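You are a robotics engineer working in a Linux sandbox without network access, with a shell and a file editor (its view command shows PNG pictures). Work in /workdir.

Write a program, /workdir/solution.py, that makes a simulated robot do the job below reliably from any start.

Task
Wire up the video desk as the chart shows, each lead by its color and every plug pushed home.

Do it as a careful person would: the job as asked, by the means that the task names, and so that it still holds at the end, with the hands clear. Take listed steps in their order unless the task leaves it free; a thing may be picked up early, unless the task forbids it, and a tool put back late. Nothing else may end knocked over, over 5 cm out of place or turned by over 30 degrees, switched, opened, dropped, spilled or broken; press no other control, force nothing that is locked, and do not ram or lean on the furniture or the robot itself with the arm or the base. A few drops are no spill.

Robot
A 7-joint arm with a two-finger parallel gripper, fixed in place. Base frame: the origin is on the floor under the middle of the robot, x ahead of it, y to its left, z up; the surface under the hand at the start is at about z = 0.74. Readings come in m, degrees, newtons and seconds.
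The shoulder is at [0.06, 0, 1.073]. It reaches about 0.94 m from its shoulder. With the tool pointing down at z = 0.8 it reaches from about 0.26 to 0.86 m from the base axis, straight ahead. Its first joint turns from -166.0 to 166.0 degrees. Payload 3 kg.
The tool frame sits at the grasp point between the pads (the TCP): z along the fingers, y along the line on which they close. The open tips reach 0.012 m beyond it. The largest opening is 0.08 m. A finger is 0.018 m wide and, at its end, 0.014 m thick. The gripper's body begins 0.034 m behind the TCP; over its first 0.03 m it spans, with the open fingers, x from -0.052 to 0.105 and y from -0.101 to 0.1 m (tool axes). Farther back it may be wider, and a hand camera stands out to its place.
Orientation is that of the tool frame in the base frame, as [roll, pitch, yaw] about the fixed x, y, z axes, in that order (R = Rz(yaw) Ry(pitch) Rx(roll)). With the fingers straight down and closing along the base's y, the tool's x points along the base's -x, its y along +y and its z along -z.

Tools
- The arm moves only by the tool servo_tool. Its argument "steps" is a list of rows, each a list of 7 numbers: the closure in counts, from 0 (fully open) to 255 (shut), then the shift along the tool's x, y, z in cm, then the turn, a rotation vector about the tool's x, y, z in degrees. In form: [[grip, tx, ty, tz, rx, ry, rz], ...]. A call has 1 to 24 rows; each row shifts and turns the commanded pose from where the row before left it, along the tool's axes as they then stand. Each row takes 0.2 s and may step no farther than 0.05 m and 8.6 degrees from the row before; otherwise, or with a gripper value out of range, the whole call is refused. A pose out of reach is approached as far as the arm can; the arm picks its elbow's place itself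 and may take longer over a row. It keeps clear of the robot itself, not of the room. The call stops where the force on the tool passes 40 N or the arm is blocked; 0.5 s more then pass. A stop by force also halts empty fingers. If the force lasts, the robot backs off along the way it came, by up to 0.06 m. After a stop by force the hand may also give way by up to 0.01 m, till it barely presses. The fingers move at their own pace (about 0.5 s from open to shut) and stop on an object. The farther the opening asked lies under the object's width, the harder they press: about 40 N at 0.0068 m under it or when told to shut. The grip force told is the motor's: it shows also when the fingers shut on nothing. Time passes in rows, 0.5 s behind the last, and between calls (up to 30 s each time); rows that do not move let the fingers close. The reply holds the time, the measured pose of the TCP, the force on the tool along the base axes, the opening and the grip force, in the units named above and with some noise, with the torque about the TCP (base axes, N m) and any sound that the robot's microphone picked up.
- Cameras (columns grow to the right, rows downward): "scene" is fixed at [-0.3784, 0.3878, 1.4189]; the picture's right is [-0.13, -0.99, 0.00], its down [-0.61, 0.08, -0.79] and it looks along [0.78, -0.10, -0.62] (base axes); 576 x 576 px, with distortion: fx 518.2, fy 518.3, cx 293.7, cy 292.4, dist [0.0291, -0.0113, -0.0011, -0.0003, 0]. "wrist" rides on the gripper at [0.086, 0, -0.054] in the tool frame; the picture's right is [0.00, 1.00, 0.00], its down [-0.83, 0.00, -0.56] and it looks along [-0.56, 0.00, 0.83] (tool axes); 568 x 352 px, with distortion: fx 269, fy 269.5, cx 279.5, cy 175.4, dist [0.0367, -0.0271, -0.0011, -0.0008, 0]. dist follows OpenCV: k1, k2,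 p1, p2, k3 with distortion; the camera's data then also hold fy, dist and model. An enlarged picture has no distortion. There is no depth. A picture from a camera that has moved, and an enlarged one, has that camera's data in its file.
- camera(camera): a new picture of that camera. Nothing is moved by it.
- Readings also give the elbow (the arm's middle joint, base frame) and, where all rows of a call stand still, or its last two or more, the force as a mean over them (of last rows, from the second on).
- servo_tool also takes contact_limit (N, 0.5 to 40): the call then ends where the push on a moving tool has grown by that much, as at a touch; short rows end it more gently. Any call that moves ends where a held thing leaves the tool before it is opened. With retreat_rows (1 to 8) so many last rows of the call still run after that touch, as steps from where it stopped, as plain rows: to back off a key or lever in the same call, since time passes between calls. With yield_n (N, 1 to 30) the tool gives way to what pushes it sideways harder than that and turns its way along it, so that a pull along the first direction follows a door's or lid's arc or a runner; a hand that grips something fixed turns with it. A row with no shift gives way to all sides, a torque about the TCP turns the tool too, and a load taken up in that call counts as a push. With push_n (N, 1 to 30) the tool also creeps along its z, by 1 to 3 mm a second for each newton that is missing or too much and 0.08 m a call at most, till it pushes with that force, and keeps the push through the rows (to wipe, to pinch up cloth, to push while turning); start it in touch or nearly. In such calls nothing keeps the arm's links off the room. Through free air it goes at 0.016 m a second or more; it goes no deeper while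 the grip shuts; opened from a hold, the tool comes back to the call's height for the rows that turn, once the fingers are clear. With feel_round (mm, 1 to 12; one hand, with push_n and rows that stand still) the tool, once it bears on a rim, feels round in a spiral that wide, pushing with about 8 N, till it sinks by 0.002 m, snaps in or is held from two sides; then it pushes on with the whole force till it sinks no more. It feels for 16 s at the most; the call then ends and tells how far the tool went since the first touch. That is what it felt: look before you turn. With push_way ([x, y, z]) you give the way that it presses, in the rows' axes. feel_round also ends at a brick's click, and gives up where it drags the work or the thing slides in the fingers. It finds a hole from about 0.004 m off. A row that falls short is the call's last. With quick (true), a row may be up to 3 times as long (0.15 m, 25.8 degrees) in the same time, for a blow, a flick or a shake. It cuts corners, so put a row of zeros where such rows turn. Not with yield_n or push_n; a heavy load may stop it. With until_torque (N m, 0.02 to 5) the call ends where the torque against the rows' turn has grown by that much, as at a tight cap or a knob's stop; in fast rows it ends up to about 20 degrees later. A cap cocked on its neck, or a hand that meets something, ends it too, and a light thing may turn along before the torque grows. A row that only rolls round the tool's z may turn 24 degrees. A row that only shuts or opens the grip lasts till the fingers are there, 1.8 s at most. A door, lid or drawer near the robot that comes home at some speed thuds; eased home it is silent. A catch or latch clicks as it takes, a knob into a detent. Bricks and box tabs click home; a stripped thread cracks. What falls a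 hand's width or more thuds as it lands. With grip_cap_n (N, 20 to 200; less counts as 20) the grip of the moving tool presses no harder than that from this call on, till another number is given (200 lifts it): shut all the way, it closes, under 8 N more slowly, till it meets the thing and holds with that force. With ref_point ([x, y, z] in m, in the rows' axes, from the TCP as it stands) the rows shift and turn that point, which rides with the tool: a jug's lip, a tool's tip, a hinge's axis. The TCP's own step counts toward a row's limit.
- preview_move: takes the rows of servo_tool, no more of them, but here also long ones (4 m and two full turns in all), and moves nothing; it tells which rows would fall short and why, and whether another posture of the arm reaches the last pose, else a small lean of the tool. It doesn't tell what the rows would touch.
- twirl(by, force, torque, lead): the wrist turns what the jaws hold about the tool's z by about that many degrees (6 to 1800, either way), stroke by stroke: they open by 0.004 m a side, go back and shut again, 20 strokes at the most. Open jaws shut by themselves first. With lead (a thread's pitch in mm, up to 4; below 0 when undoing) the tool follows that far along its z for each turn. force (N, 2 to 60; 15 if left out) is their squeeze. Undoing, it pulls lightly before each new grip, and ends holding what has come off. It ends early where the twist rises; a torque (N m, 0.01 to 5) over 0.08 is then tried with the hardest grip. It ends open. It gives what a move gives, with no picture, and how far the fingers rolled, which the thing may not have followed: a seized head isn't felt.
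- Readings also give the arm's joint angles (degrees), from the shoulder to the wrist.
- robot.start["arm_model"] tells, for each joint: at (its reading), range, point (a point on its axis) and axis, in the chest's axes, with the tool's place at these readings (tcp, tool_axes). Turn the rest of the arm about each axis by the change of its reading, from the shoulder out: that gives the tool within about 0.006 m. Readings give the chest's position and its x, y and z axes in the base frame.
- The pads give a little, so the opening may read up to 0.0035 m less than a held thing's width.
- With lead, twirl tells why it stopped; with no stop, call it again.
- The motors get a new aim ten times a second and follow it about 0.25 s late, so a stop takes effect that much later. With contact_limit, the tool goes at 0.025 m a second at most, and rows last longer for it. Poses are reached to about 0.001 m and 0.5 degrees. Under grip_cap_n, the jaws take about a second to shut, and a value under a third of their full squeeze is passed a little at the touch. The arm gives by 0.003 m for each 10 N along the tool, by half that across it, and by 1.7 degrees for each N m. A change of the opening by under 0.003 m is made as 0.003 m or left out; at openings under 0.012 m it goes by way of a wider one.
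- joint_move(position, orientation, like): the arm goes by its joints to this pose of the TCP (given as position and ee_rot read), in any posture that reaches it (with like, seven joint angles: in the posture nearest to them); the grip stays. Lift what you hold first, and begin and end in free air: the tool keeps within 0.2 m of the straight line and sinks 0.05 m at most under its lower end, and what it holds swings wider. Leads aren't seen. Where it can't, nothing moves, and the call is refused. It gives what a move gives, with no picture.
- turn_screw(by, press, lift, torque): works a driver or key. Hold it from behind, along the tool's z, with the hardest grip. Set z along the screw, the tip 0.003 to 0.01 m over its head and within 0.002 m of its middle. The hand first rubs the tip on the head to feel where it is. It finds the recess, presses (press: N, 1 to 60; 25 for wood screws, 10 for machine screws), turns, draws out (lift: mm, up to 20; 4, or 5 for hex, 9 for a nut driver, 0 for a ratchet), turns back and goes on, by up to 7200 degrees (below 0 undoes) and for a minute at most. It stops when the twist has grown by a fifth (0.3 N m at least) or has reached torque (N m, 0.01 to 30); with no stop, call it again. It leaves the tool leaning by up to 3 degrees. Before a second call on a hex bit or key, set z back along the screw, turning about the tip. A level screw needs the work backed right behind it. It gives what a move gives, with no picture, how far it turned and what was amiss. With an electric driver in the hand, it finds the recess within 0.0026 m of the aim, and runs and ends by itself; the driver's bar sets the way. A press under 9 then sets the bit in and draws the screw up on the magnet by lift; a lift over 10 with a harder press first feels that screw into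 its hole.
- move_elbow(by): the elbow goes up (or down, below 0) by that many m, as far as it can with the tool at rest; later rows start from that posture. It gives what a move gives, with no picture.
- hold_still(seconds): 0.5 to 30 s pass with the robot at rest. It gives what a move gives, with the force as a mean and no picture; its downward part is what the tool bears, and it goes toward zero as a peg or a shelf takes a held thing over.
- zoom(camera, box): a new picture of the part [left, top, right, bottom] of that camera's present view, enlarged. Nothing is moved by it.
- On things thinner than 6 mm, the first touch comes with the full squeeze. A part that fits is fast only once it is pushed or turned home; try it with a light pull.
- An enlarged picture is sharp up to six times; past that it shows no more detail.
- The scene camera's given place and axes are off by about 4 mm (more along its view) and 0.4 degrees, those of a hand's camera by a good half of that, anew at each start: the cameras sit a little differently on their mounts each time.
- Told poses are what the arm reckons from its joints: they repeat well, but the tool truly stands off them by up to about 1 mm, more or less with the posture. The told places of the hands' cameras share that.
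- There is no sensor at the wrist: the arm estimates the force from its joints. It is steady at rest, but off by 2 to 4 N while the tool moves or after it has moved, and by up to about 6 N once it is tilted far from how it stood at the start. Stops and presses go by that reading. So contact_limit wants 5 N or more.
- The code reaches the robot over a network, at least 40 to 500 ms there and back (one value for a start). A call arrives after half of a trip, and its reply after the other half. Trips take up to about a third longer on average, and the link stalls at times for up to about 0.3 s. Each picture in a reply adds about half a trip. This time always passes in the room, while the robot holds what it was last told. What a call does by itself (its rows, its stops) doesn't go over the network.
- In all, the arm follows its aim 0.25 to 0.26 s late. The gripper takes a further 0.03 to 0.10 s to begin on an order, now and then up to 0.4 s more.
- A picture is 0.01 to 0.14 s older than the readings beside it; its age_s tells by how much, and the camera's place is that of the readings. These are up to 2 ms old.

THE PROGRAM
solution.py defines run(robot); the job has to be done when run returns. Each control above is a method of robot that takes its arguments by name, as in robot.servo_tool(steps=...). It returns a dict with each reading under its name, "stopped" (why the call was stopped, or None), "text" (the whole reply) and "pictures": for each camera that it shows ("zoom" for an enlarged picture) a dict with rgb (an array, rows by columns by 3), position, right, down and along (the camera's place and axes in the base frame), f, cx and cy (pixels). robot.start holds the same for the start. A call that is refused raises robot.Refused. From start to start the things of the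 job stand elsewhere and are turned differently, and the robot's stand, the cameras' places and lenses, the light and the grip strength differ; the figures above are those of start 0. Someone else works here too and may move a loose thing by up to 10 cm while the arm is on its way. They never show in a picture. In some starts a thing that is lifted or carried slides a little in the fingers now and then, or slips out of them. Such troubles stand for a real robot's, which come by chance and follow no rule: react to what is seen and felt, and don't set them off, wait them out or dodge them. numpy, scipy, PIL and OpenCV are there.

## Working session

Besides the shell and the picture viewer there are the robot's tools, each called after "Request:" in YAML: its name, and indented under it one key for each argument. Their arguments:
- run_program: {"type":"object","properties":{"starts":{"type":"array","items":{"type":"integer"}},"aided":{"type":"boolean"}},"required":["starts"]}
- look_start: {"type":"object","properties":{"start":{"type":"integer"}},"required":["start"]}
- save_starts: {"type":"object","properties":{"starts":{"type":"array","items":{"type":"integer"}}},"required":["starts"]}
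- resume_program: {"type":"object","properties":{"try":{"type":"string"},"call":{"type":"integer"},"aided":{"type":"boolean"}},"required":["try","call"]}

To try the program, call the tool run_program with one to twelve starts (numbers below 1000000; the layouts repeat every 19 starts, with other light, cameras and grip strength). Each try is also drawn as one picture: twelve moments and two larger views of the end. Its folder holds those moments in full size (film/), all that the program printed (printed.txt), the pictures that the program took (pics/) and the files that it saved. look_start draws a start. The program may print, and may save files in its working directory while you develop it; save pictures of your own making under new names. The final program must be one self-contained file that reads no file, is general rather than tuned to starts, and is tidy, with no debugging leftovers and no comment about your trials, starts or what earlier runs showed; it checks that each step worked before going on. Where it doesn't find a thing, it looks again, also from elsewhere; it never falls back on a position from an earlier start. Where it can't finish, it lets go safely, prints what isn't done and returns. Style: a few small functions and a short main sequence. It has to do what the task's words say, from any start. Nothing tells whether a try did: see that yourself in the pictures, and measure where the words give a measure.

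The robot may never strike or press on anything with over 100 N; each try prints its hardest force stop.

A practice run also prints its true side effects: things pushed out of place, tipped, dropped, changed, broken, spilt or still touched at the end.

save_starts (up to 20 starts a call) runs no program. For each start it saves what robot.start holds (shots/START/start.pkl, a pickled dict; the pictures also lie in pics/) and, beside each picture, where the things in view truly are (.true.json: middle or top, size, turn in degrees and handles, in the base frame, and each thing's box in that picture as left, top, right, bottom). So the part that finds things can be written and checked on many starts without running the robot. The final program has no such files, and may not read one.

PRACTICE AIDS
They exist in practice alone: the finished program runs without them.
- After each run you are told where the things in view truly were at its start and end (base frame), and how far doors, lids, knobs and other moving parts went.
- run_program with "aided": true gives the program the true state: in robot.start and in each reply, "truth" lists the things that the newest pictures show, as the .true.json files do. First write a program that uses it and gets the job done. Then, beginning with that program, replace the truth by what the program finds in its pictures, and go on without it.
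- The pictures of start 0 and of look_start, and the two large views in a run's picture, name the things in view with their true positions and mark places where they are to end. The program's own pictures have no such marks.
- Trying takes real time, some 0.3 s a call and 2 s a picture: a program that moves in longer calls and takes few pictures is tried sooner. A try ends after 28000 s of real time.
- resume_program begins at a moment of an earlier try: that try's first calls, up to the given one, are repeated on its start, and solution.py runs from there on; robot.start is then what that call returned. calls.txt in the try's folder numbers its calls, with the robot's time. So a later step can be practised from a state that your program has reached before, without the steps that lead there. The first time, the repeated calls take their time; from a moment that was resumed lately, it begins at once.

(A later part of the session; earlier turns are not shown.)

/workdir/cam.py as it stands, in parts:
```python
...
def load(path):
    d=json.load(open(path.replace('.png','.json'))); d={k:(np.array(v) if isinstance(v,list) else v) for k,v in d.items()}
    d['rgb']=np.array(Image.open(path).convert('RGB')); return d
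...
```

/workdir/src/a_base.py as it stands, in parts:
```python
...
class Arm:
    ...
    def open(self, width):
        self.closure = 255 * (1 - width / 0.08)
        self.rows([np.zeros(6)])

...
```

```bash
cd /workdir && cat src/b_row.py && cat src/c_plugs.py
```

```text
# ---------------------------------------------------------------- finding the devices

def paints(rgb):
    """Masks of the devices' paints and of the wooden table."""
    level = np.log(cv2.GaussianBlur(rgb, (0, 0), 1).astype(np.float32) + 8)
    red, blue = level[..., 0] - level[..., 1], level[..., 2] - level[..., 1]
    light = np.exp(level.max(-1))
    plain = (abs(red) < 0.3) & (abs(blue) < 0.25)
    return {"maroon": (red > 0.65) & (blue > -0.1), "green": (red < -0.1) & (blue < -0.1),
            "navy": (blue > 0.25) & (red < 0.05), "black": plain & (light < 80),
            "grey": plain & (light > 40) & (light < 150),
            "wood": (red > 0.15) & (red < 0.65) & (blue < -0.2) & (light > 55)}


def row_marks():
    """Points on and beside the devices, by the paint that shows there."""
    marks = {"wood": [(0.01, side * 0.405, 0) for side in (-1, 1)]}
    for device in DEVICES:
        ys = device.y + np.linspace(-1, 1, 3) * (device.width / 2 - 0.008)
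        marks[device.paint] = [(x, y, z) for y in ys for x, z in (
            (0, 0.008), (0.005, device.height), (device.depth - 0.03, device.height))]
        marks["wood"] += [(-0.01, y, 0) for y in ys]
    return marks


def row_likeness(views, poses):
    """For each pose (x, y, yaw) of the row, the share of its marks that the views bear out."""
    cos, sin = np.cos(np.radians(poses[:, 2:])), np.sin(np.radians(poses[:, 2:]))
    score = np.zeros(len(poses))
    for view in views:
        masks = paints(view.rgb)
        for paint, points in row_marks().items():
            x, y, z = np.array(points).T
            mask = cv2.GaussianBlur(masks[paint].astype(np.float32), (0, 0), 1.5)
            spots = np.stack([poses[:, :1] + cos * x - sin * y, poses[:, 1:2] + sin * x + cos * y,
                              z + 0 * cos], -1)
            seen = [view.sample(part, mask) for part in np.array_split(spots, len(spots) // 30000 + 1)]
            score += np.vstack(seen).mean(1) * (0.1 if paint in ("black", "grey") else 0.2)
    return score / len(views)


def fit_row(views, poses):
    """The likeliest pose of the row near any of the given ones, and its likeness."""
    around = np.array(list(product((-1, 0, 1), repeat=3))) * [0.01, 0.01, 1.5]
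    for scale in (1, 1, 0.5, 0.5, 0.25, 0.25):
        best = poses[np.argsort(-row_likeness(views, poses))[:30]]
        poses = np.unique((best[:, None] + scale * around).reshape(-1, 3), axis=0)
    score = row_likeness(views, poses)
    x, y, yaw = poses[score.argmax()]
    return frame([x, y, 0], yaw), score.max()


def find_row(arm):
    """Sets the desk frame to about a centimetre, from the scene picture and then from the front."""
    reach, bearing, skew = np.array(list(product(
        np.arange(0.45, 0.95, 0.025), np.arange(-150, 150, 2.0), np.arange(-40, 41, 4.0)))).T
    anywhere = np.column_stack([reach * np.cos(np.radians(bearing)), reach * np.sin(np.radians(bearing)),
                                bearing + skew])
    nearby = np.array(list(product(np.arange(-0.12, 0.13, 0.015), np.arange(-0.12, 0.13, 0.015),
                                   np.arange(-15, 16, 2.5))))
    for swing in (0, 35, -70, 70):
        arm.desk = frame([0, 0, TABLE_Z])
        if swing:
            arm.go(frame(yaw=swing) @ arm.pose)
        arm.desk = arm.desk @ fit_row([arm.look_from_scene()], anywhere)[0]
        arm.go(hand_at([-0.25, 0, 0.30], tilt=5))
        pose, likeness = fit_row([arm.look()], nearby)
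        if likeness > 0.6:
            arm.desk = arm.desk @ pose
            return
    raise Trouble("the devices were not found")


FACE_STEP = 0.00025  # size of a pixel in a straightened picture of the devices' fronts


def rim_pattern(kind):
    """The bright rim round a socket's mouth, as in a straightened picture."""
    y, z = np.meshgrid(np.arange(-42, 43) * FACE_STEP, np.arange(-26, 27) * FACE_STEP)
    off = np.hypot(y, z) - 0.0041 if kind is JACK else np.maximum(abs(y) - 0.00795, abs(z) - 0.00315)
    return np.exp(-(off / 0.0006) ** 2).astype(np.float32)


def find_rim(view, socket, slack):
    """Where the socket's mouth shows on the devices' front plane, if it does."""
    pattern = rim_pattern(socket.kind)
    rows, columns = (np.arange(-(n // 2) - int(slack / FACE_STEP), n // 2 + int(slack / FACE_STEP) + 1)
                     for n in pattern.shape)
    y, z = np.meshgrid(socket.y + columns * FACE_STEP, SOCKET_Z + rows * FACE_STEP)
    face = view.sample(np.dstack([0 * y, y, z])).min(-1).astype(np.float32)
    lines = cv2.morphologyEx(face, cv2.MORPH_TOPHAT, np.ones((9, 9)))
    _, likeness, _, (column, row) = cv2.minMaxLoc(cv2.matchTemplate(lines, pattern, cv2.TM_CCOEFF_NORMED))
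    spot = row + pattern.shape[0] // 2, column + pattern.shape[1] // 2
    return np.array([0, y[spot], z[spot]]) if likeness > 0.6 else None


def calibrate(arm, views, slack):
    """Corrects the desk frame and the camera's mount so that the sockets show where they belong."""
    sights = [(view, socket, find_rim(view, socket, slack)) for view in views for socket in CHART]
    sights = [(view.pose, apply(inv(view.pose), spot), socket) for view, socket, spot in sights
              if spot is not None]
    if len(sights) < 3:
        raise Trouble("the sockets were not found")

    def misses(q):
        row, mount = frame(q[:3], q[3]), nudge(q[4:])
        places = [apply(inv(camera @ mount) @ row, [0, socket.y, SOCKET_Z]) for camera, _, socket in sights]
        return np.array([(seen / seen[2] * place[2] - place)[:2] / 0.0003
                         for (_, seen, _), place in zip(sights, places)])

    spread = np.array([0.05, 0.05, 0.001, 10] + [0.002] * 3 + [0.25] * 3)
    q = least_squares(lambda q: np.append(misses(q), q / spread), np.zeros(10), x_scale=spread, loss="soft_l1").x
    row, mount = frame(q[:3], q[3]), nudge(q[4:])
    arm.desk, arm.mount = arm.desk @ row, arm.mount @ mount
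    for view in views:
        view.pose = inv(row) @ view.pose @ mount
    debug("calib", len(sights), np.round(q * ([1000] * 3 + [1] + [1000] * 3 + [1] * 3), 2), np.round(np.percentile(np.hypot(*misses(q).T) * 0.3, [50, 90, 100]), 2))
    return {socket for (_, _, socket), miss in zip(sights, misses(q)) if np.hypot(*miss) < 5}


def survey(arm):
    """Finds the row, then measures its sockets from several sides."""
    for _ in range(3):
        find_row(arm)
        views = []
        for y, yaw, tilt in ((0.28, 25, 0), (0.28, -30, 25), (0.07, 35, 25), (0.07, -35, 0),
                             (-0.08, 30, 0), (-0.08, -35, 25), (-0.29, 30, 25), (-0.29, -25, 0)):
            arm.go(hand_looking_at([0, y, SOCKET_Z], 0.22, yaw, tilt))
            views.append(arm.look([[0, y + side * 0.11, SOCKET_Z] for side in (-1, 1)]))
        calibrate(arm, views, 0.018)
        if len(calibrate(arm, views, 0.004)) >= len(CHART) - 2:
            return
    raise Trouble("the sockets were not found")


# ---------------------------------------------------------------- finding the plugs

# For each colour, the range of its hue and the strength from which it counts, seen from the wood's tint.
HUES = {"red": (-8, 38, 0.35), "orange": (-77, -28, 0.22), "yellow": (-125, -79, 0.27),
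        "green": (-185, -145, 0.40), "blue": (108, 152, 0.62)}
WHITE = -0.245 + 0.27j
KINDS = {socket.colour: socket.kind for socket in CHART}
MAP_STEP = 0.001  # size of a pixel in a map of the table


def ramp(value, low, high):
    return np.clip((value - low) / (high - low), 0, 1)


def tints(rgb):
    """Each pixel's red and blue over its green, on a log scale, as a complex number."""
    level = np.log(cv2.GaussianBlur(rgb, (0, 0), 0.8).astype(np.float32) + 10)
    return level[..., 0] - level[..., 1] + 1j * (level[..., 2] - level[..., 1])


class Palette:
    """Tells the colours apart, by their difference from the table's under the present light."""

    def __init__(self, view):
        table = view.sample(table_grid((-0.25, -0.03), (-0.25, 0.25)))
        tint = tints(table)[table.min(-1) > 0]
        self.wood = np.median(tint.real) + 1j * np.median(tint.imag)

    def mask(self, rgb, colour):
        """How surely each pixel is of that colour, "black", or "other" than the table."""
        tint, light = tints(rgb) - self.wood, rgb.mean(-1) / np.median(rgb.mean(-1))
        if colour == "other":
            sure = ramp(abs(tint), 0.14, 0.22)
        elif colour == "black":
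            sure = ramp(light, 0.75, 0.5) * ramp(abs(tint - WHITE), 0.3, 0.2)
        elif colour == "white":
            sure = ramp(light, 0.75, 1.05) * ramp(abs(tint - WHITE), 0.27, 0.15)
        else:
            low, high, strength = HUES[colour]
            off = abs(np.angle(tint * np.exp(-0.5j * np.radians(low + high)), deg=True)) - (high - low) / 2
            sure = ramp(abs(tint), 0.7 * strength, 1.3 * strength) * ramp(off, 3, -3)
        return sure.astype(np.float32)


def table_grid(xs, ys, z=0.0075):
    x, y = np.meshgrid(np.arange(*xs, MAP_STEP), np.arange(*ys, MAP_STEP))
    return np.dstack([x, y, z + 0 * x])


def body_shape(kind):
    """Points that span a plug's body."""
    if kind is JACK:
        rings = ((-BODY / 2, 0.0063), (0.0004 - BODY / 2, 0.0071), (0.0012 - BODY / 2, 0.0074), (BODY / 2, 0.0073))
        return np.array([(x, radius * np.cos(turn), radius * np.sin(turn))
                         for x, radius in rings for turn in np.linspace(0, 2 * np.pi, 24, endpoint=False)])
    ways = np.array([way for way in product((-2, -1, 0, 1, 2), repeat=3) if max(map(abs, way)) == 2], float)
    corners = np.array(list(product((-1, 1), repeat=3))) * (np.array([BODY, kind.width, kind.height]) / 2 - 0.0023)
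    ways *= 0.0023 / np.linalg.norm(ways, axis=1, keepdims=True)
    return np.vstack([corner + ways[(ways * corner >= 0).all(1)] for corner in corners])


def box_corners(xs, ys, zs):
    return np.array(list(product(xs, ys, zs)), float)


def seated(socket):
    """The frame of a plug that is home in the socket."""
    return frame([-BODY / 2, socket.y, SOCKET_Z])


def covered(view, solids):
    """The pixels that lie within any of these convex solids."""
    image = np.zeros(view.rgb.shape[:2], np.uint8)
    for points in solids:
        cv2.fillConvexPoly(image, cv2.convexHull(np.clip(view.project(points), -9999, 9999).astype(np.int32)), 1)
    return image


class Map:
    """A stretch of the table as seen from above."""

    def __init__(self, view, palette, xs, ys, done):
        self.grid = table_grid(xs, ys)
        hidden = [box_corners((-0.002, 0.1), (d.y - d.width / 2 - 0.002, d.y + d.width / 2 + 0.002), (0, d.height))
                  for d in DEVICES]
        hidden += [apply(seated(socket), 1.2 * body_shape(socket.kind)) for socket in done]
        hidden += [apply(view.pose @ inv(CAMERA_POSE), box_corners((-0.011, 0.011), (side * 0.037, side * 0.075),
                                                                  (-0.03, 0.015))) for side in (-1, 1)]
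        shown = 1 - covered(view, hidden).astype(np.float32)
        self.known = view.sample(self.grid, shown)
        self.layers = {name: view.sample(self.grid, palette.mask(view.rgb, name) * shown)
                       for name in (*KINDS, "black", "other")}

    def at(self, layer, points):
        pixels = ((np.asarray(points)[..., :2] - self.grid[0, 0, :2]) / MAP_STEP).astype(np.float32)
        return cv2.remap(layer, pixels.reshape(1, -1, 2), None, cv2.INTER_LINEAR).reshape(pixels.shape[:-1])

    def plugs(self, colour):
        """Frames of the loose plugs of that colour, the clearest first."""
        kind, own = KINDS[colour], self.layers[colour]
        bulk = cv2.GaussianBlur(own, (0, 0), 0.006 / MAP_STEP)
        found = []
        for _ in range(4):
            spot = np.unravel_index(bulk.argmax(), bulk.shape)
            if bulk[spot] < 0.42:
                break
            poses = [frame(self.grid[spot], yaw) @ frame([dx, dy, 0]) for yaw in range(0, 360, 8)
                     for dx in np.arange(-0.012, 0.013, 0.003) for dy in (-0.002, 0, 0.002)]
            filled, score = self.plug_likeness(np.array(poses), colour)
            best = score.argmax()
            if filled[best] > 0.6:
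                found.append((score[best], poses[best]))
            local = apply(inv(poses[best]), self.grid)
            bulk[(abs(local[..., 0]) < BODY / 2 + 0.008) & (abs(local[..., 1]) < kind.width / 2 + 0.004)] = 0
        return [pose for _, pose in sorted(found, key=lambda item: -item[0])[:2]]

    def plug_likeness(self, poses, colour):
        """For each pose, how well the colour fills a body there, and how like a plug the place is in all."""
        kind, half = KINDS[colour], BODY / 2

        def share(name, xs, ys):
            patch = np.array(list(product(np.linspace(*xs, 7), np.linspace(*ys, 4))))
            spots = patch @ poses[:, :2, :2].transpose(0, 2, 1) + poses[:, None, :2, 3]
            return np.concatenate([self.at(self.layers[name], part).mean(1) for part in np.array_split(spots, 4)])

        side = kind.width / 2
        filled = share(colour, (0.002 - half, half - 0.002), (0.002 - side, side - 0.002))
        beside = sum(share(colour, (-half, half), (way * (side + 0.002), way * (side + 0.006))) for way in (-1, 1))
        sleeve = share("black", (-half - 0.008, -half - 0.002), (-0.0015, 0.0015))
        cord = share(colour, (-half - 0.020, -half - 0.011), (-0.002, 0.002))
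        ahead = share(colour, (half + 0.003, half + 0.018), (-0.002, 0.002))
        nose = share("black", (half + 0.002, half + kind.nose), (-0.002, 0.002) if kind is JACK else (-0.006, 0.006))
        return filled, filled - 0.5 * beside + 0.2 * sleeve + 0.3 * cord - 0.3 * ahead + 0.1 * nose


def outline(view, pose, shape, count=70):
    """Points of the shape along its outline in the view, and the outward ways there in pixels."""
    pixels = view.project(apply(pose, shape))
    hull = cv2.convexHull(pixels.astype(np.float32), returnPoints=False)[:, 0]
    hull = np.append(hull, hull[0])
    sides = np.diff(pixels[hull], axis=0)
    lengths = np.linalg.norm(sides, axis=1) + 1e-9
    ends = np.cumsum(lengths)
    along = (np.arange(count) + 0.5) / count * ends[-1]
    side = np.searchsorted(ends, along)
    rest = ((ends[side] - along) / lengths[side])[:, None]
    points = rest * shape[hull[side]] + (1 - rest) * shape[hull[side + 1]]
    return points, (sides / lengths[:, None])[side, ::-1] * [1, -1]


def find_edges(view, mask, pose, kind, reach):
    """Looks across a plug body's expected outline for the end of its colour.

    Gives the outline's points, the outward ways, the pixels found, how clear each is, and pixels per metre.
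    """
    points, ways = outline(view, pose, body_shape(kind))
    pixels = view.project(apply(pose, points))
    tail = box_corners((-BODY / 2, -BODY / 2 - BOOT - 0.004), (-0.004, 0.004), (-0.004, 0.004))
    free = cv2.remap(1 - covered(view, [apply(pose, tail)]), pixels[None].astype(np.float32), None, cv2.INTER_NEAREST)[0] > 0
    points, ways, pixels = points[free], ways[free], pixels[free]
    scale = view.focal[0] / apply(inv(view.pose), pose[:3, 3])[2]
    depth = max(3, int(2 * 0.0006 * scale))
    offsets = np.arange(-int(2 * reach * scale) - depth, int(2 * reach * scale) + depth + 1) / 2
    across = (pixels[:, None] + offsets[:, None] * ways[:, None]).astype(np.float32)
    kernel = np.sign(np.arange(depth, -depth - 1, -1, dtype=np.float32))[None] / depth
    drop = cv2.filter2D(cv2.remap(mask, across, None, cv2.INTER_LINEAR), -1, kernel)
    shades = cv2.remap(cv2.GaussianBlur(view.rgb, (0, 0), 1).astype(np.float32), across, None, cv2.INTER_LINEAR)
    change = np.linalg.norm(cv2.filter2D(np.sqrt(shades), -1, kernel), axis=-1)
    near = cv2.dilate(drop, np.ones((1, depth + 1)))
    best = (np.maximum(near, 0) * change)[:, depth:-depth].argmax(1) + depth
    rows = np.arange(len(best))
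    return points, ways, across[rows, best], ramp(near[rows, best], 0.15, 0.5), scale


def fit_plug(views, palette, colour, guess, spread):
    """The plug's frame near the guess that suits the views, and the share of its outline that they bear out."""
    kind, spread = KINDS[colour], np.array(spread, float)
    masks = [palette.mask(view.rgb, colour) for view in views]
    step = np.zeros(6)
    for reach in (0.008, 0.005, 0.003, 0.002, 0.0012):
        edges = [find_edges(view, mask, guess @ nudge(step), kind, reach) for view, mask in zip(views, masks)]

        def misses(step):
            pose = guess @ nudge(step)
            return np.concatenate([((view.project(apply(pose, points)) - found) * ways).sum(1) / scale
                                   for view, (points, ways, found, _, scale) in zip(views, edges)])

        clear = np.concatenate([edge[3] for edge in edges])
        step = least_squares(lambda step: np.append(clear * misses(step) / (reach / 4), step / spread),
                             step, x_scale=spread, loss="cauchy", max_nfev=15).x
    return guess @ nudge(step), np.mean(clear * (abs(misses(step)) < 0.0007))
```

```bash
cd /workdir && cat src/dev.py devtools.py tmp/main1.py
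```

```text
# ---- development wrapper
import pickle as _pk, time as _tm
_LOG = []
_TXT = open("debug.txt", "w")
_ST = {"n": 0, "t": 0}
def debug(*a):
    print(f"[{_ST['n']} {_ST['t']}]", *a, file=_TXT, flush=True)
class _Spy:
    def __init__(s, robot):
        s._r = robot; s.start = robot.start; s.Refused = robot.Refused
        _LOG.append(("start", {}, {k: v for k, v in robot.start.items() if k != "pictures"}))
    def __getattr__(s, name):
        def call(**kw):
            r = getattr(s._r, name)(**kw)
            _ST["n"] += 1; _ST["t"] = r.get("t", _ST["t"])
            _LOG.append((name, kw, {k: v for k, v in r.items() if k != "pictures"}, {k: {a: b for a, b in p.items() if a != "rgb"} for k, p in r.get("pictures", {}).items()}))
            return r
        return call
_run = run
def run(robot):
    np.set_printoptions(suppress=True, linewidth=200)
    try:
        _run(_Spy(robot))
    finally:
        _pk.dump(_LOG, open("log.pkl", "wb"))
import pickle,glob,json,os,sys
from PIL import Image
import numpy as np, cv2
def source(upto='z'):
    return ''.join(open(f).read() for f in sorted(glob.glob('src/[a-z]_*.py')) if os.path.basename(f)[0]<=upto)
def debug(*a): print(*a)
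def picture(run,n):
    f=[x for x in glob.glob(f'{run}/pics/{n:03d}_*.png')][0]
    d=json.load(open(f[:-4]+'.json')); d['rgb']=np.array(Image.open(f).convert('RGB')); return d
def numbers(run): return sorted(int(os.path.basename(f).split('_')[0]) for f in glob.glob(f'{run}/pics/*.png'))
def grid(ims,cols,out='tmp/a.png'):
    h=max(i.shape[0] for i in ims);w=max(i.shape[1] for i in ims)
    M=np.zeros((h*((len(ims)+cols-1)//cols),w*cols,3),np.uint8)
    for k,i in enumerate(ims):
        if i.ndim==2: i=np.dstack([i]*3)
        M[h*(k//cols):h*(k//cols)+i.shape[0],w*(k%cols):w*(k%cols)+i.shape[1]]=i
    Image.fromarray(M).save(out)
def run(robot):
    arm = Arm(robot)
    survey(arm)
    debug("desk", np.round(arm.desk[:3,3],4), np.round(angles(arm.desk)[2],2))
    _pk.dump((arm.desk, arm.mount), open("cal.pkl","wb"))
    for y in (-0.3, 0, 0.3):
        arm.go(hand_at([-0.16, y, 0.22], tilt=-15))
        arm.look([[0.0,y-0.17,0],[0.0,y+0.17,0],[-0.33,y-0.17,0],[-0.33,y+0.17,0]])
```

View /workdir/start0/pics/000_scene.png

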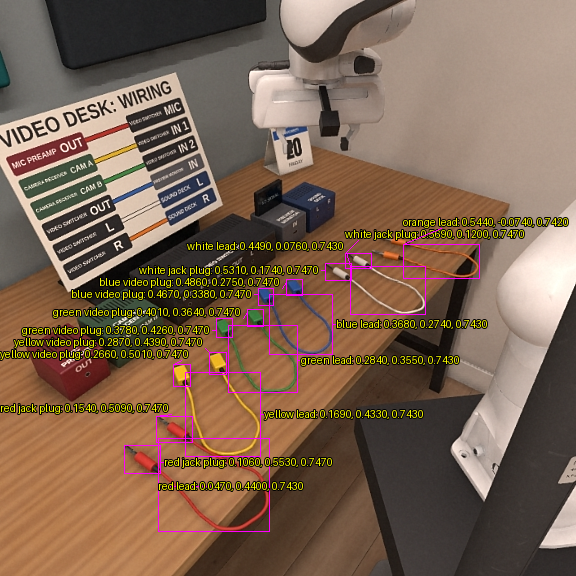

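View /workdir/tmp/top.png

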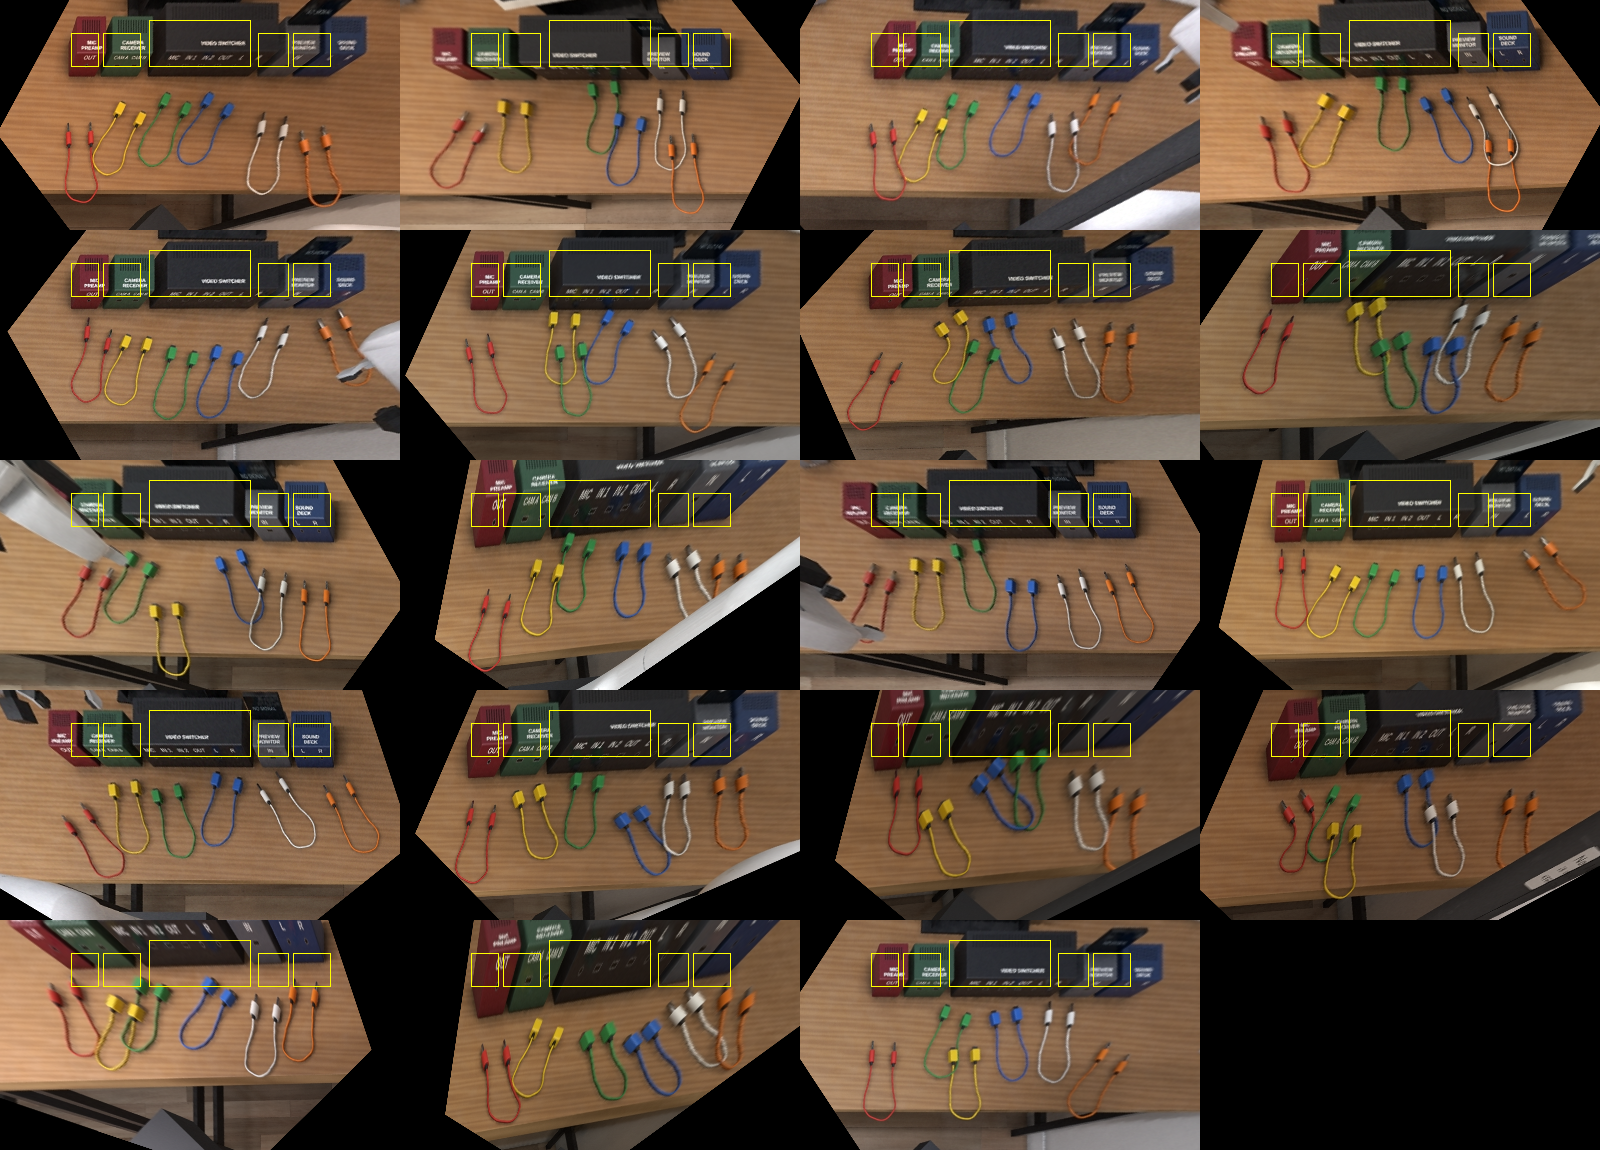

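```bash
cd /workdir && ls runs/007_start4 runs/007_start4/pics shots/4 shots/4/* && head -c 1500 shots/4/pics/000_scene.true.json; cat tmp/m2.py | head -80
```

```text
shots/4/start.pkl

runs/007_start4:
cal.pkl
calls.txt
debug.txt
film
film.png
log.pkl
pics
printed.txt
solution.py

runs/007_start4/pics:
000_scene.json
000_scene.png
000_wrist.json
000_wrist.png
001_scene.json
001_scene.png
003_wrist.json
003_wrist.png
006_zoom.json
006_zoom.png
008_zoom.json
008_zoom.png
011_zoom.json
011_zoom.png
013_zoom.json
013_zoom.png
016_zoom.json
016_zoom.png
018_zoom.json
018_zoom.png
021_zoom.json
021_zoom.png
023_zoom.json
023_zoom.png
026_zoom.json
026_zoom.png
028_zoom.json
028_zoom.png
031_zoom.json
031_zoom.png

shots/4:
pics
start.pkl

shots/4/pics:
000_scene.json
000_scene.png
000_scene.true.json
000_wrist.json
000_wrist.png
000_wrist.true.json
{"time_s": 0.0, "things": [{"name": "red lead", "centre": [0.267, 0.498, 0.743], "corners": [[0.227, 0.441, 0.742], [0.351, 0.512, 0.747], [0.335, 0.576, 0.747], [0.204, 0.496, 0.742]], "top_z": 0.747, "box": [145, 429, 247, 517]}, {"name": "red jack plug", "centre": [0.362, 0.598, 0.747], "size": [0.015, 0.015, 0.074], "yaw": -51.0, "tilt": 90, "foot_top_z": [0.74, 0.755], "box": [113, 424, 148, 450]}, {"name": "red jack plug", "centre": [0.381, 0.53, 0.747], "size": [0.015, 0.015, 0.074], "yaw": -59.0, "tilt": 90, "foot_top_z": [0.74, 0.755], "box": [158, 403, 189, 432]}, {"name": "yellow lead", "centre": [0.333, 0.416, 0.743], "corners": [[0.293, 0.362, 0.742], [0.431, 0.431, 0.747], [0.392, 0.482, 0.747], [0.266, 0.418, 0.742]], "top_z": 0.747, "box": [201, 381, 289, 465]}, {"name": "yellow video plug", "centre": [0.414, 0.492, 0.747], "size": [0.021, 0.015, 0.053], "yaw": -67.0, "tilt": 90, "foot_top_z": [0.74, 0.755], "box":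 [183, 385, 205, 408]}, {"name": "yellow video plug", "centre": [0.453, 0.442, 0.747], "size": [0.021, 0.015, 0.053], "yaw": -63.0, "tilt": 90, "foot_top_z": [0.74, 0.755], "box": [208, 363, 231, 384]}, {"name": "green lead", "centre": [0.405, 0.286, 0.743], "corners": [[0.365, 0.231, 0.742], [0.498, 0.303, 0.747], [0.465, 0.359, 0.747], [0.338, 0.283, 0.742]], "top_z": 0.747, "box": [265, 341, 352, 409]}, {"name": "green video plug", "centre": [0.486, 0.372, 0.747], "size": [0.021, 0.015, 0.053], "yaw": -60.0, "tilt": 90, "foot_top_z": [0.74, 0.755]import sys; sys.path.insert(0,'.')
from cam import *
C={k:load(f'runs/004_start9/pics/{k:03d}_zoom.png') for k in (8,15,22,29,36,43)}
S={8:[0.2226],15:[0.1366,0.0885],22:[-0.0071,-0.0536],29:[-0.1456,-0.1915],36:[-0.3426],43:[-0.4337]}
ims=[]
for k,ys in S.items():
    for y in ys:
        im=warp(C[k],[0.5943,y+0.015,0.7746+0.010],[0,-1e-4,0],[0,0,-1e-4],301,201); ims.append(im)
        g=im.min(-1).astype(float); r=g[97:104].mean(0); c=g[:,147:154].mean(1)
        print(k,y,'w',(150+r[150:].argmax()-r[:150].argmax())/10,'h',(100+c[100:].argmax()-c[:100].argmax())/10)
Image.fromarray(np.vstack([np.hstack(ims[3*r:3*r+3]) for r in range(3)])).save('tmp/a.png')
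# plug sizes
c=load('runs/004_start9/pics/057_zoom.png')
P=onz(c,[(274,21),(274,60),(274,200),(274,316),(246,130),(303,130)],0.7475); print('jack',np.linalg.norm(np.diff(P,axis=0),axis=1))
c=load('runs/004_start9/pics/054_zoom.png')
P=onz(c,[(112,165),(163,165),(363,165),(417,165)],0.7475); print('video',np.linalg.norm(np.diff(P,axis=0),axis=1))
c=load('runs/004_start9/pics/061_zoom.png')
P=onz(c,[(55,165),(224,165),(424,165),(479,165)],0.7475); print('jack',np.linalg.norm(np.diff(P,axis=0),axis=1))
# chart, screen, depths
s=load('runs/004_start9/pics/000_scene.png'); w=load('runs/003_start9/pics/002_wrist.png'); z=load('runs/003_start9/pics/007_zoom.png')
print('sw back',onz(w,[(330,267),(75,293)],0.812),'rec back',onz(w,[(358,239),(472,230)],0.808))
def onx(c,uv,x):
    d=ray(c,uv); return c['position']+d*((x-c['position'][0])/d[:,0:1])
print('screen',onx(z,[(455,62),(557,44),(455,155)],0.666))
```

```bash
cd /workdir && python3 -c "
import pickle,numpy as np
for n in (0,4,11):
    s=pickle.load(open(f'shots/{n}/start.pkl','rb'))
    if n==0: print(list(s.keys())); print(s['arm_model'])
    print({k:s[k] for k in s if 'chest' in k}, s['position'])
L=pickle.load(open('runs/007_start4/log.pkl','rb'))
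print(L[-2][2]['text']); print(L[-2][2].keys()); print(L[-1][2])
"; cat runs/007_start4/calls.txt | tail -5
```

```text
['stopped', 'text', 't', 'position', 'ee_rot', 'contact_force', 'torque', 'opening', 'grip_force', 'joint angles', 'elbow', 'chest position', 'chest axes', 'pictures', 'arm_model']
{'at': [33.51, -20.29, 1.29, 137.59, 0.46, 62.66, 34.5], 'range': [[-164.0, 164.0], [-99.0, 99.0], [-164.0, 164.0], [6.0, 174.0], [-164.0, 164.0], [-33.0, 179.0], [-209.0, 119.0]], 'point': [[0.06, 0.0, 0.0], [0.06, 0.0, 0.0], [-0.0314, -0.0605, 0.2964], [0.0321, -0.0162, 0.325], [0.3441, 0.199, 0.2221], [0.3441, 0.199, 0.2221], [0.4168, 0.2488, 0.1152]], 'axis': [[0.0, 0.0, 1.0], [-0.5521, 0.8338, 0.0], [-0.2891, -0.1915, 0.9379], [-0.5695, 0.822, -0.0078], [0.7324, 0.5031, -0.4587], [-0.5665, 0.8241, -0.0007], [0.0008, -0.0002, -1.0]], 'slides': [False, False, False, False, False, False, False], 'tcp': [0.4168, 0.2488, 0.0152], 'tool_axes': [[-1.0, 0.0, -0.0008], [0.0, 1.0, -0.0002], [0.0008, -0.0002, -1.0]]}
{'chest position': [-0.0, 0.0001, 1.0728], 'chest axes': [[1.0, 0.0, 0.0], [0.0, 1.0, 0.0], [0.0, 0.0, 1.0]]} [0.4166, 0.2487, 1.0882]
{'chest position': [0.0001, -0.0001, 1.0731], 'chest axes': [[1.0, 0.0, 0.0], [0.0, 1.0, 0.0], [0.0, 0.0, 1.0]]} [0.3899, 0.1284, 1.0547]
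{'chest position': [0.0, -0.0, 1.0731], 'chest axes': [[1.0, 0.0, 0.0], [0.0, 1.0, 0.0], [0.0, 0.0, 1.0]]} [0.4122, 0.2561, 1.0161]
t: 42.2
position: [0.3221, 0.5065, 0.9593]
ee_rot: [-179.8, -15.4, -135.4]
contact_force: [-0.9, -0.5, 1.1]
torque: [0.1, -0.24, 0.1]
opening: 0.08
grip_force: 0.0
joint angles: [19.5, 26.4, 46.7, 107.4, -14.6, 69.5, 27.9]
elbow: [0.2199, 0.1199, 1.3309]
joints allow a turn about the tool's z of: [100.0, -260.0]
chest position: [0.0001, -0.0001, 1.0731]
chest axes: [[1.0, 0.0001, 0.0], [-0.0001, 1.0, 0.0], [0.0, 0.0, 1.0]]
dict_keys(['stopped', 'text', 't', 'position', 'ee_rot', 'contact_force', 'torque', 'opening', 'grip_force', 'joint angles', 'elbow', "joints allow a turn about the tool's z of", 'chest position', 'chest axes', 'truth'])
{'stopped': None, 'text': '1.15 times; it has an f, cx and cy of its own', '1.15 times; it has an f, cx and cy of its own': '', 'truth': [{'name': 'red lead', 'centre': [0.267, 0.498, 0.743], 'corners': [[0.227, 0.441, 0.742], [0.351, 0.512, 0.747], [0.335, 0.576, 0.747], [0.204, 0.496, 0.742]], 'top_z': 0.747}, {'name': 'red jack plug', 'centre': [0.362, 0.598, 0.747], 'size': [0.015, 0.015, 0.074], 'yaw': -51.0, 'tilt': 90, 'foot_top_z': [0.74, 0.755]}, {'name': 'red jack plug', 'centre': [0.381, 0.53, 0.747], 'size': [0.015, 0.015, 0.074], 'yaw': -59.0, 'tilt': 90, 'foot_top_z': [0.74, 0.755]}, {'name': 'yellow lead', 'centre': [0.333, 0.416, 0.743], 'corners': [[0.293, 0.362, 0.742], [0.431, 0.431, 0.747], [0.392, 0.482, 0.747], [0.266, 0.418, 0.742]], 'top_z': 0.747}, {'name': 'yellow video plug', 'centre': [0.414, 0.492, 0.747], 'size': [0.021, 0.015, 0.053], 'yaw': -67.0, 'tilt': 90, 'foot_top_z': [0.74, 0.755]}, {'name': 'yellow video plug', 'centre': [0.453, 0.442, 0.747], 'size': [0.021, 0.015, 0.053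], 'yaw': -63.0, 'tilt': 90, 'foot_top_z': [0.74, 0.755]}, {'name': 'green lead', 'centre': [0.405, 0.286, 0.743], 'corners': [[0.365, 0.231, 0.742], [0.498, 0.303, 0.747], [0.465, 0.359, 0.747], [0.338, 0.283, 0.742]], 'top_z': 0.747}, {'name': 'green video plug', 'centre': [0.486, 0.372, 0.747], 'size': [0.021, 0.015, 0.053], 'yaw': -60.0, 'tilt': 90, 'foot_top_z': [0.74, 0.755]}, {'name': 'green video plug', 'centre': [0.519, 0.315, 0.747], 'size': [0.021, 0.015, 0.053], 'yaw': -60.0, 'tilt': 90, 'foot_top_z': [0.74, 0.755]}, {'name': 'blue lead', 'centre': [0.498, 0.196, 0.743], 'corners': [[0.457, 0.144, 0.742], [0.592, 0.21, 0.747], [0.56, 0.268, 0.747], [0.429, 0.19, 0.742]], 'top_z': 0.747}, {'name': 'blue video plug', 'centre': [0.582, 0.279, 0.747], 'size': [0.021, 0.015, 0.053], 'yaw': -61.0, 'tilt': 90, 'foot_top_z': [0.74, 0.755]}, {'name': 'blue video plug', 'centre': [0.613, 0.222, 0.747], 'size': [0.021, 0.015, 0.053], 'yaw': -61.0, 'tilt': 90, 'foot_top_z': [0.74, 0.755]}, {'name': 'white lead', 'centre': [0.631, 0.148, 0.743], 'corners': [[0.586, 0.098, 0.742], [0.725, 0.155, 0.747], [0.698, 0.215, 0.747], [0.564, 0.152, 0.742]], 'top_z': 0.747}, {'name': 'white jack plug', 'centre': [0.73, 0.23, 0.747], 'size': [0.015, 0.015, 0.074], 'yaw': -65.0, 'tilt': 90, 'foot_top_z': [0.74, 0.755]}, {'name': 'white jack plug', 'centre': [0.757, 0.17, 0.747], 'size': [0.015, 0.015, 0.074], 'yaw': -65.0, 'tilt': 90, 'foot_top_z': [0.74, 0.755]}, {'name': 'orange lead', 'centre': [0.85, -0.027, 0.743], 'corners': [[0.804, -0.072, 0.742], [0.857, -0.096, 0.742], [0.909, 0.048, 0.747], [0.846, 0.068, 0.747]], 'top_z': 0.747}]}
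21 35.9 s zoom
22 38.9 s servo_tool
23 39.2 s zoom
24 42.2 s servo_tool
25 42.6 s zoom
```

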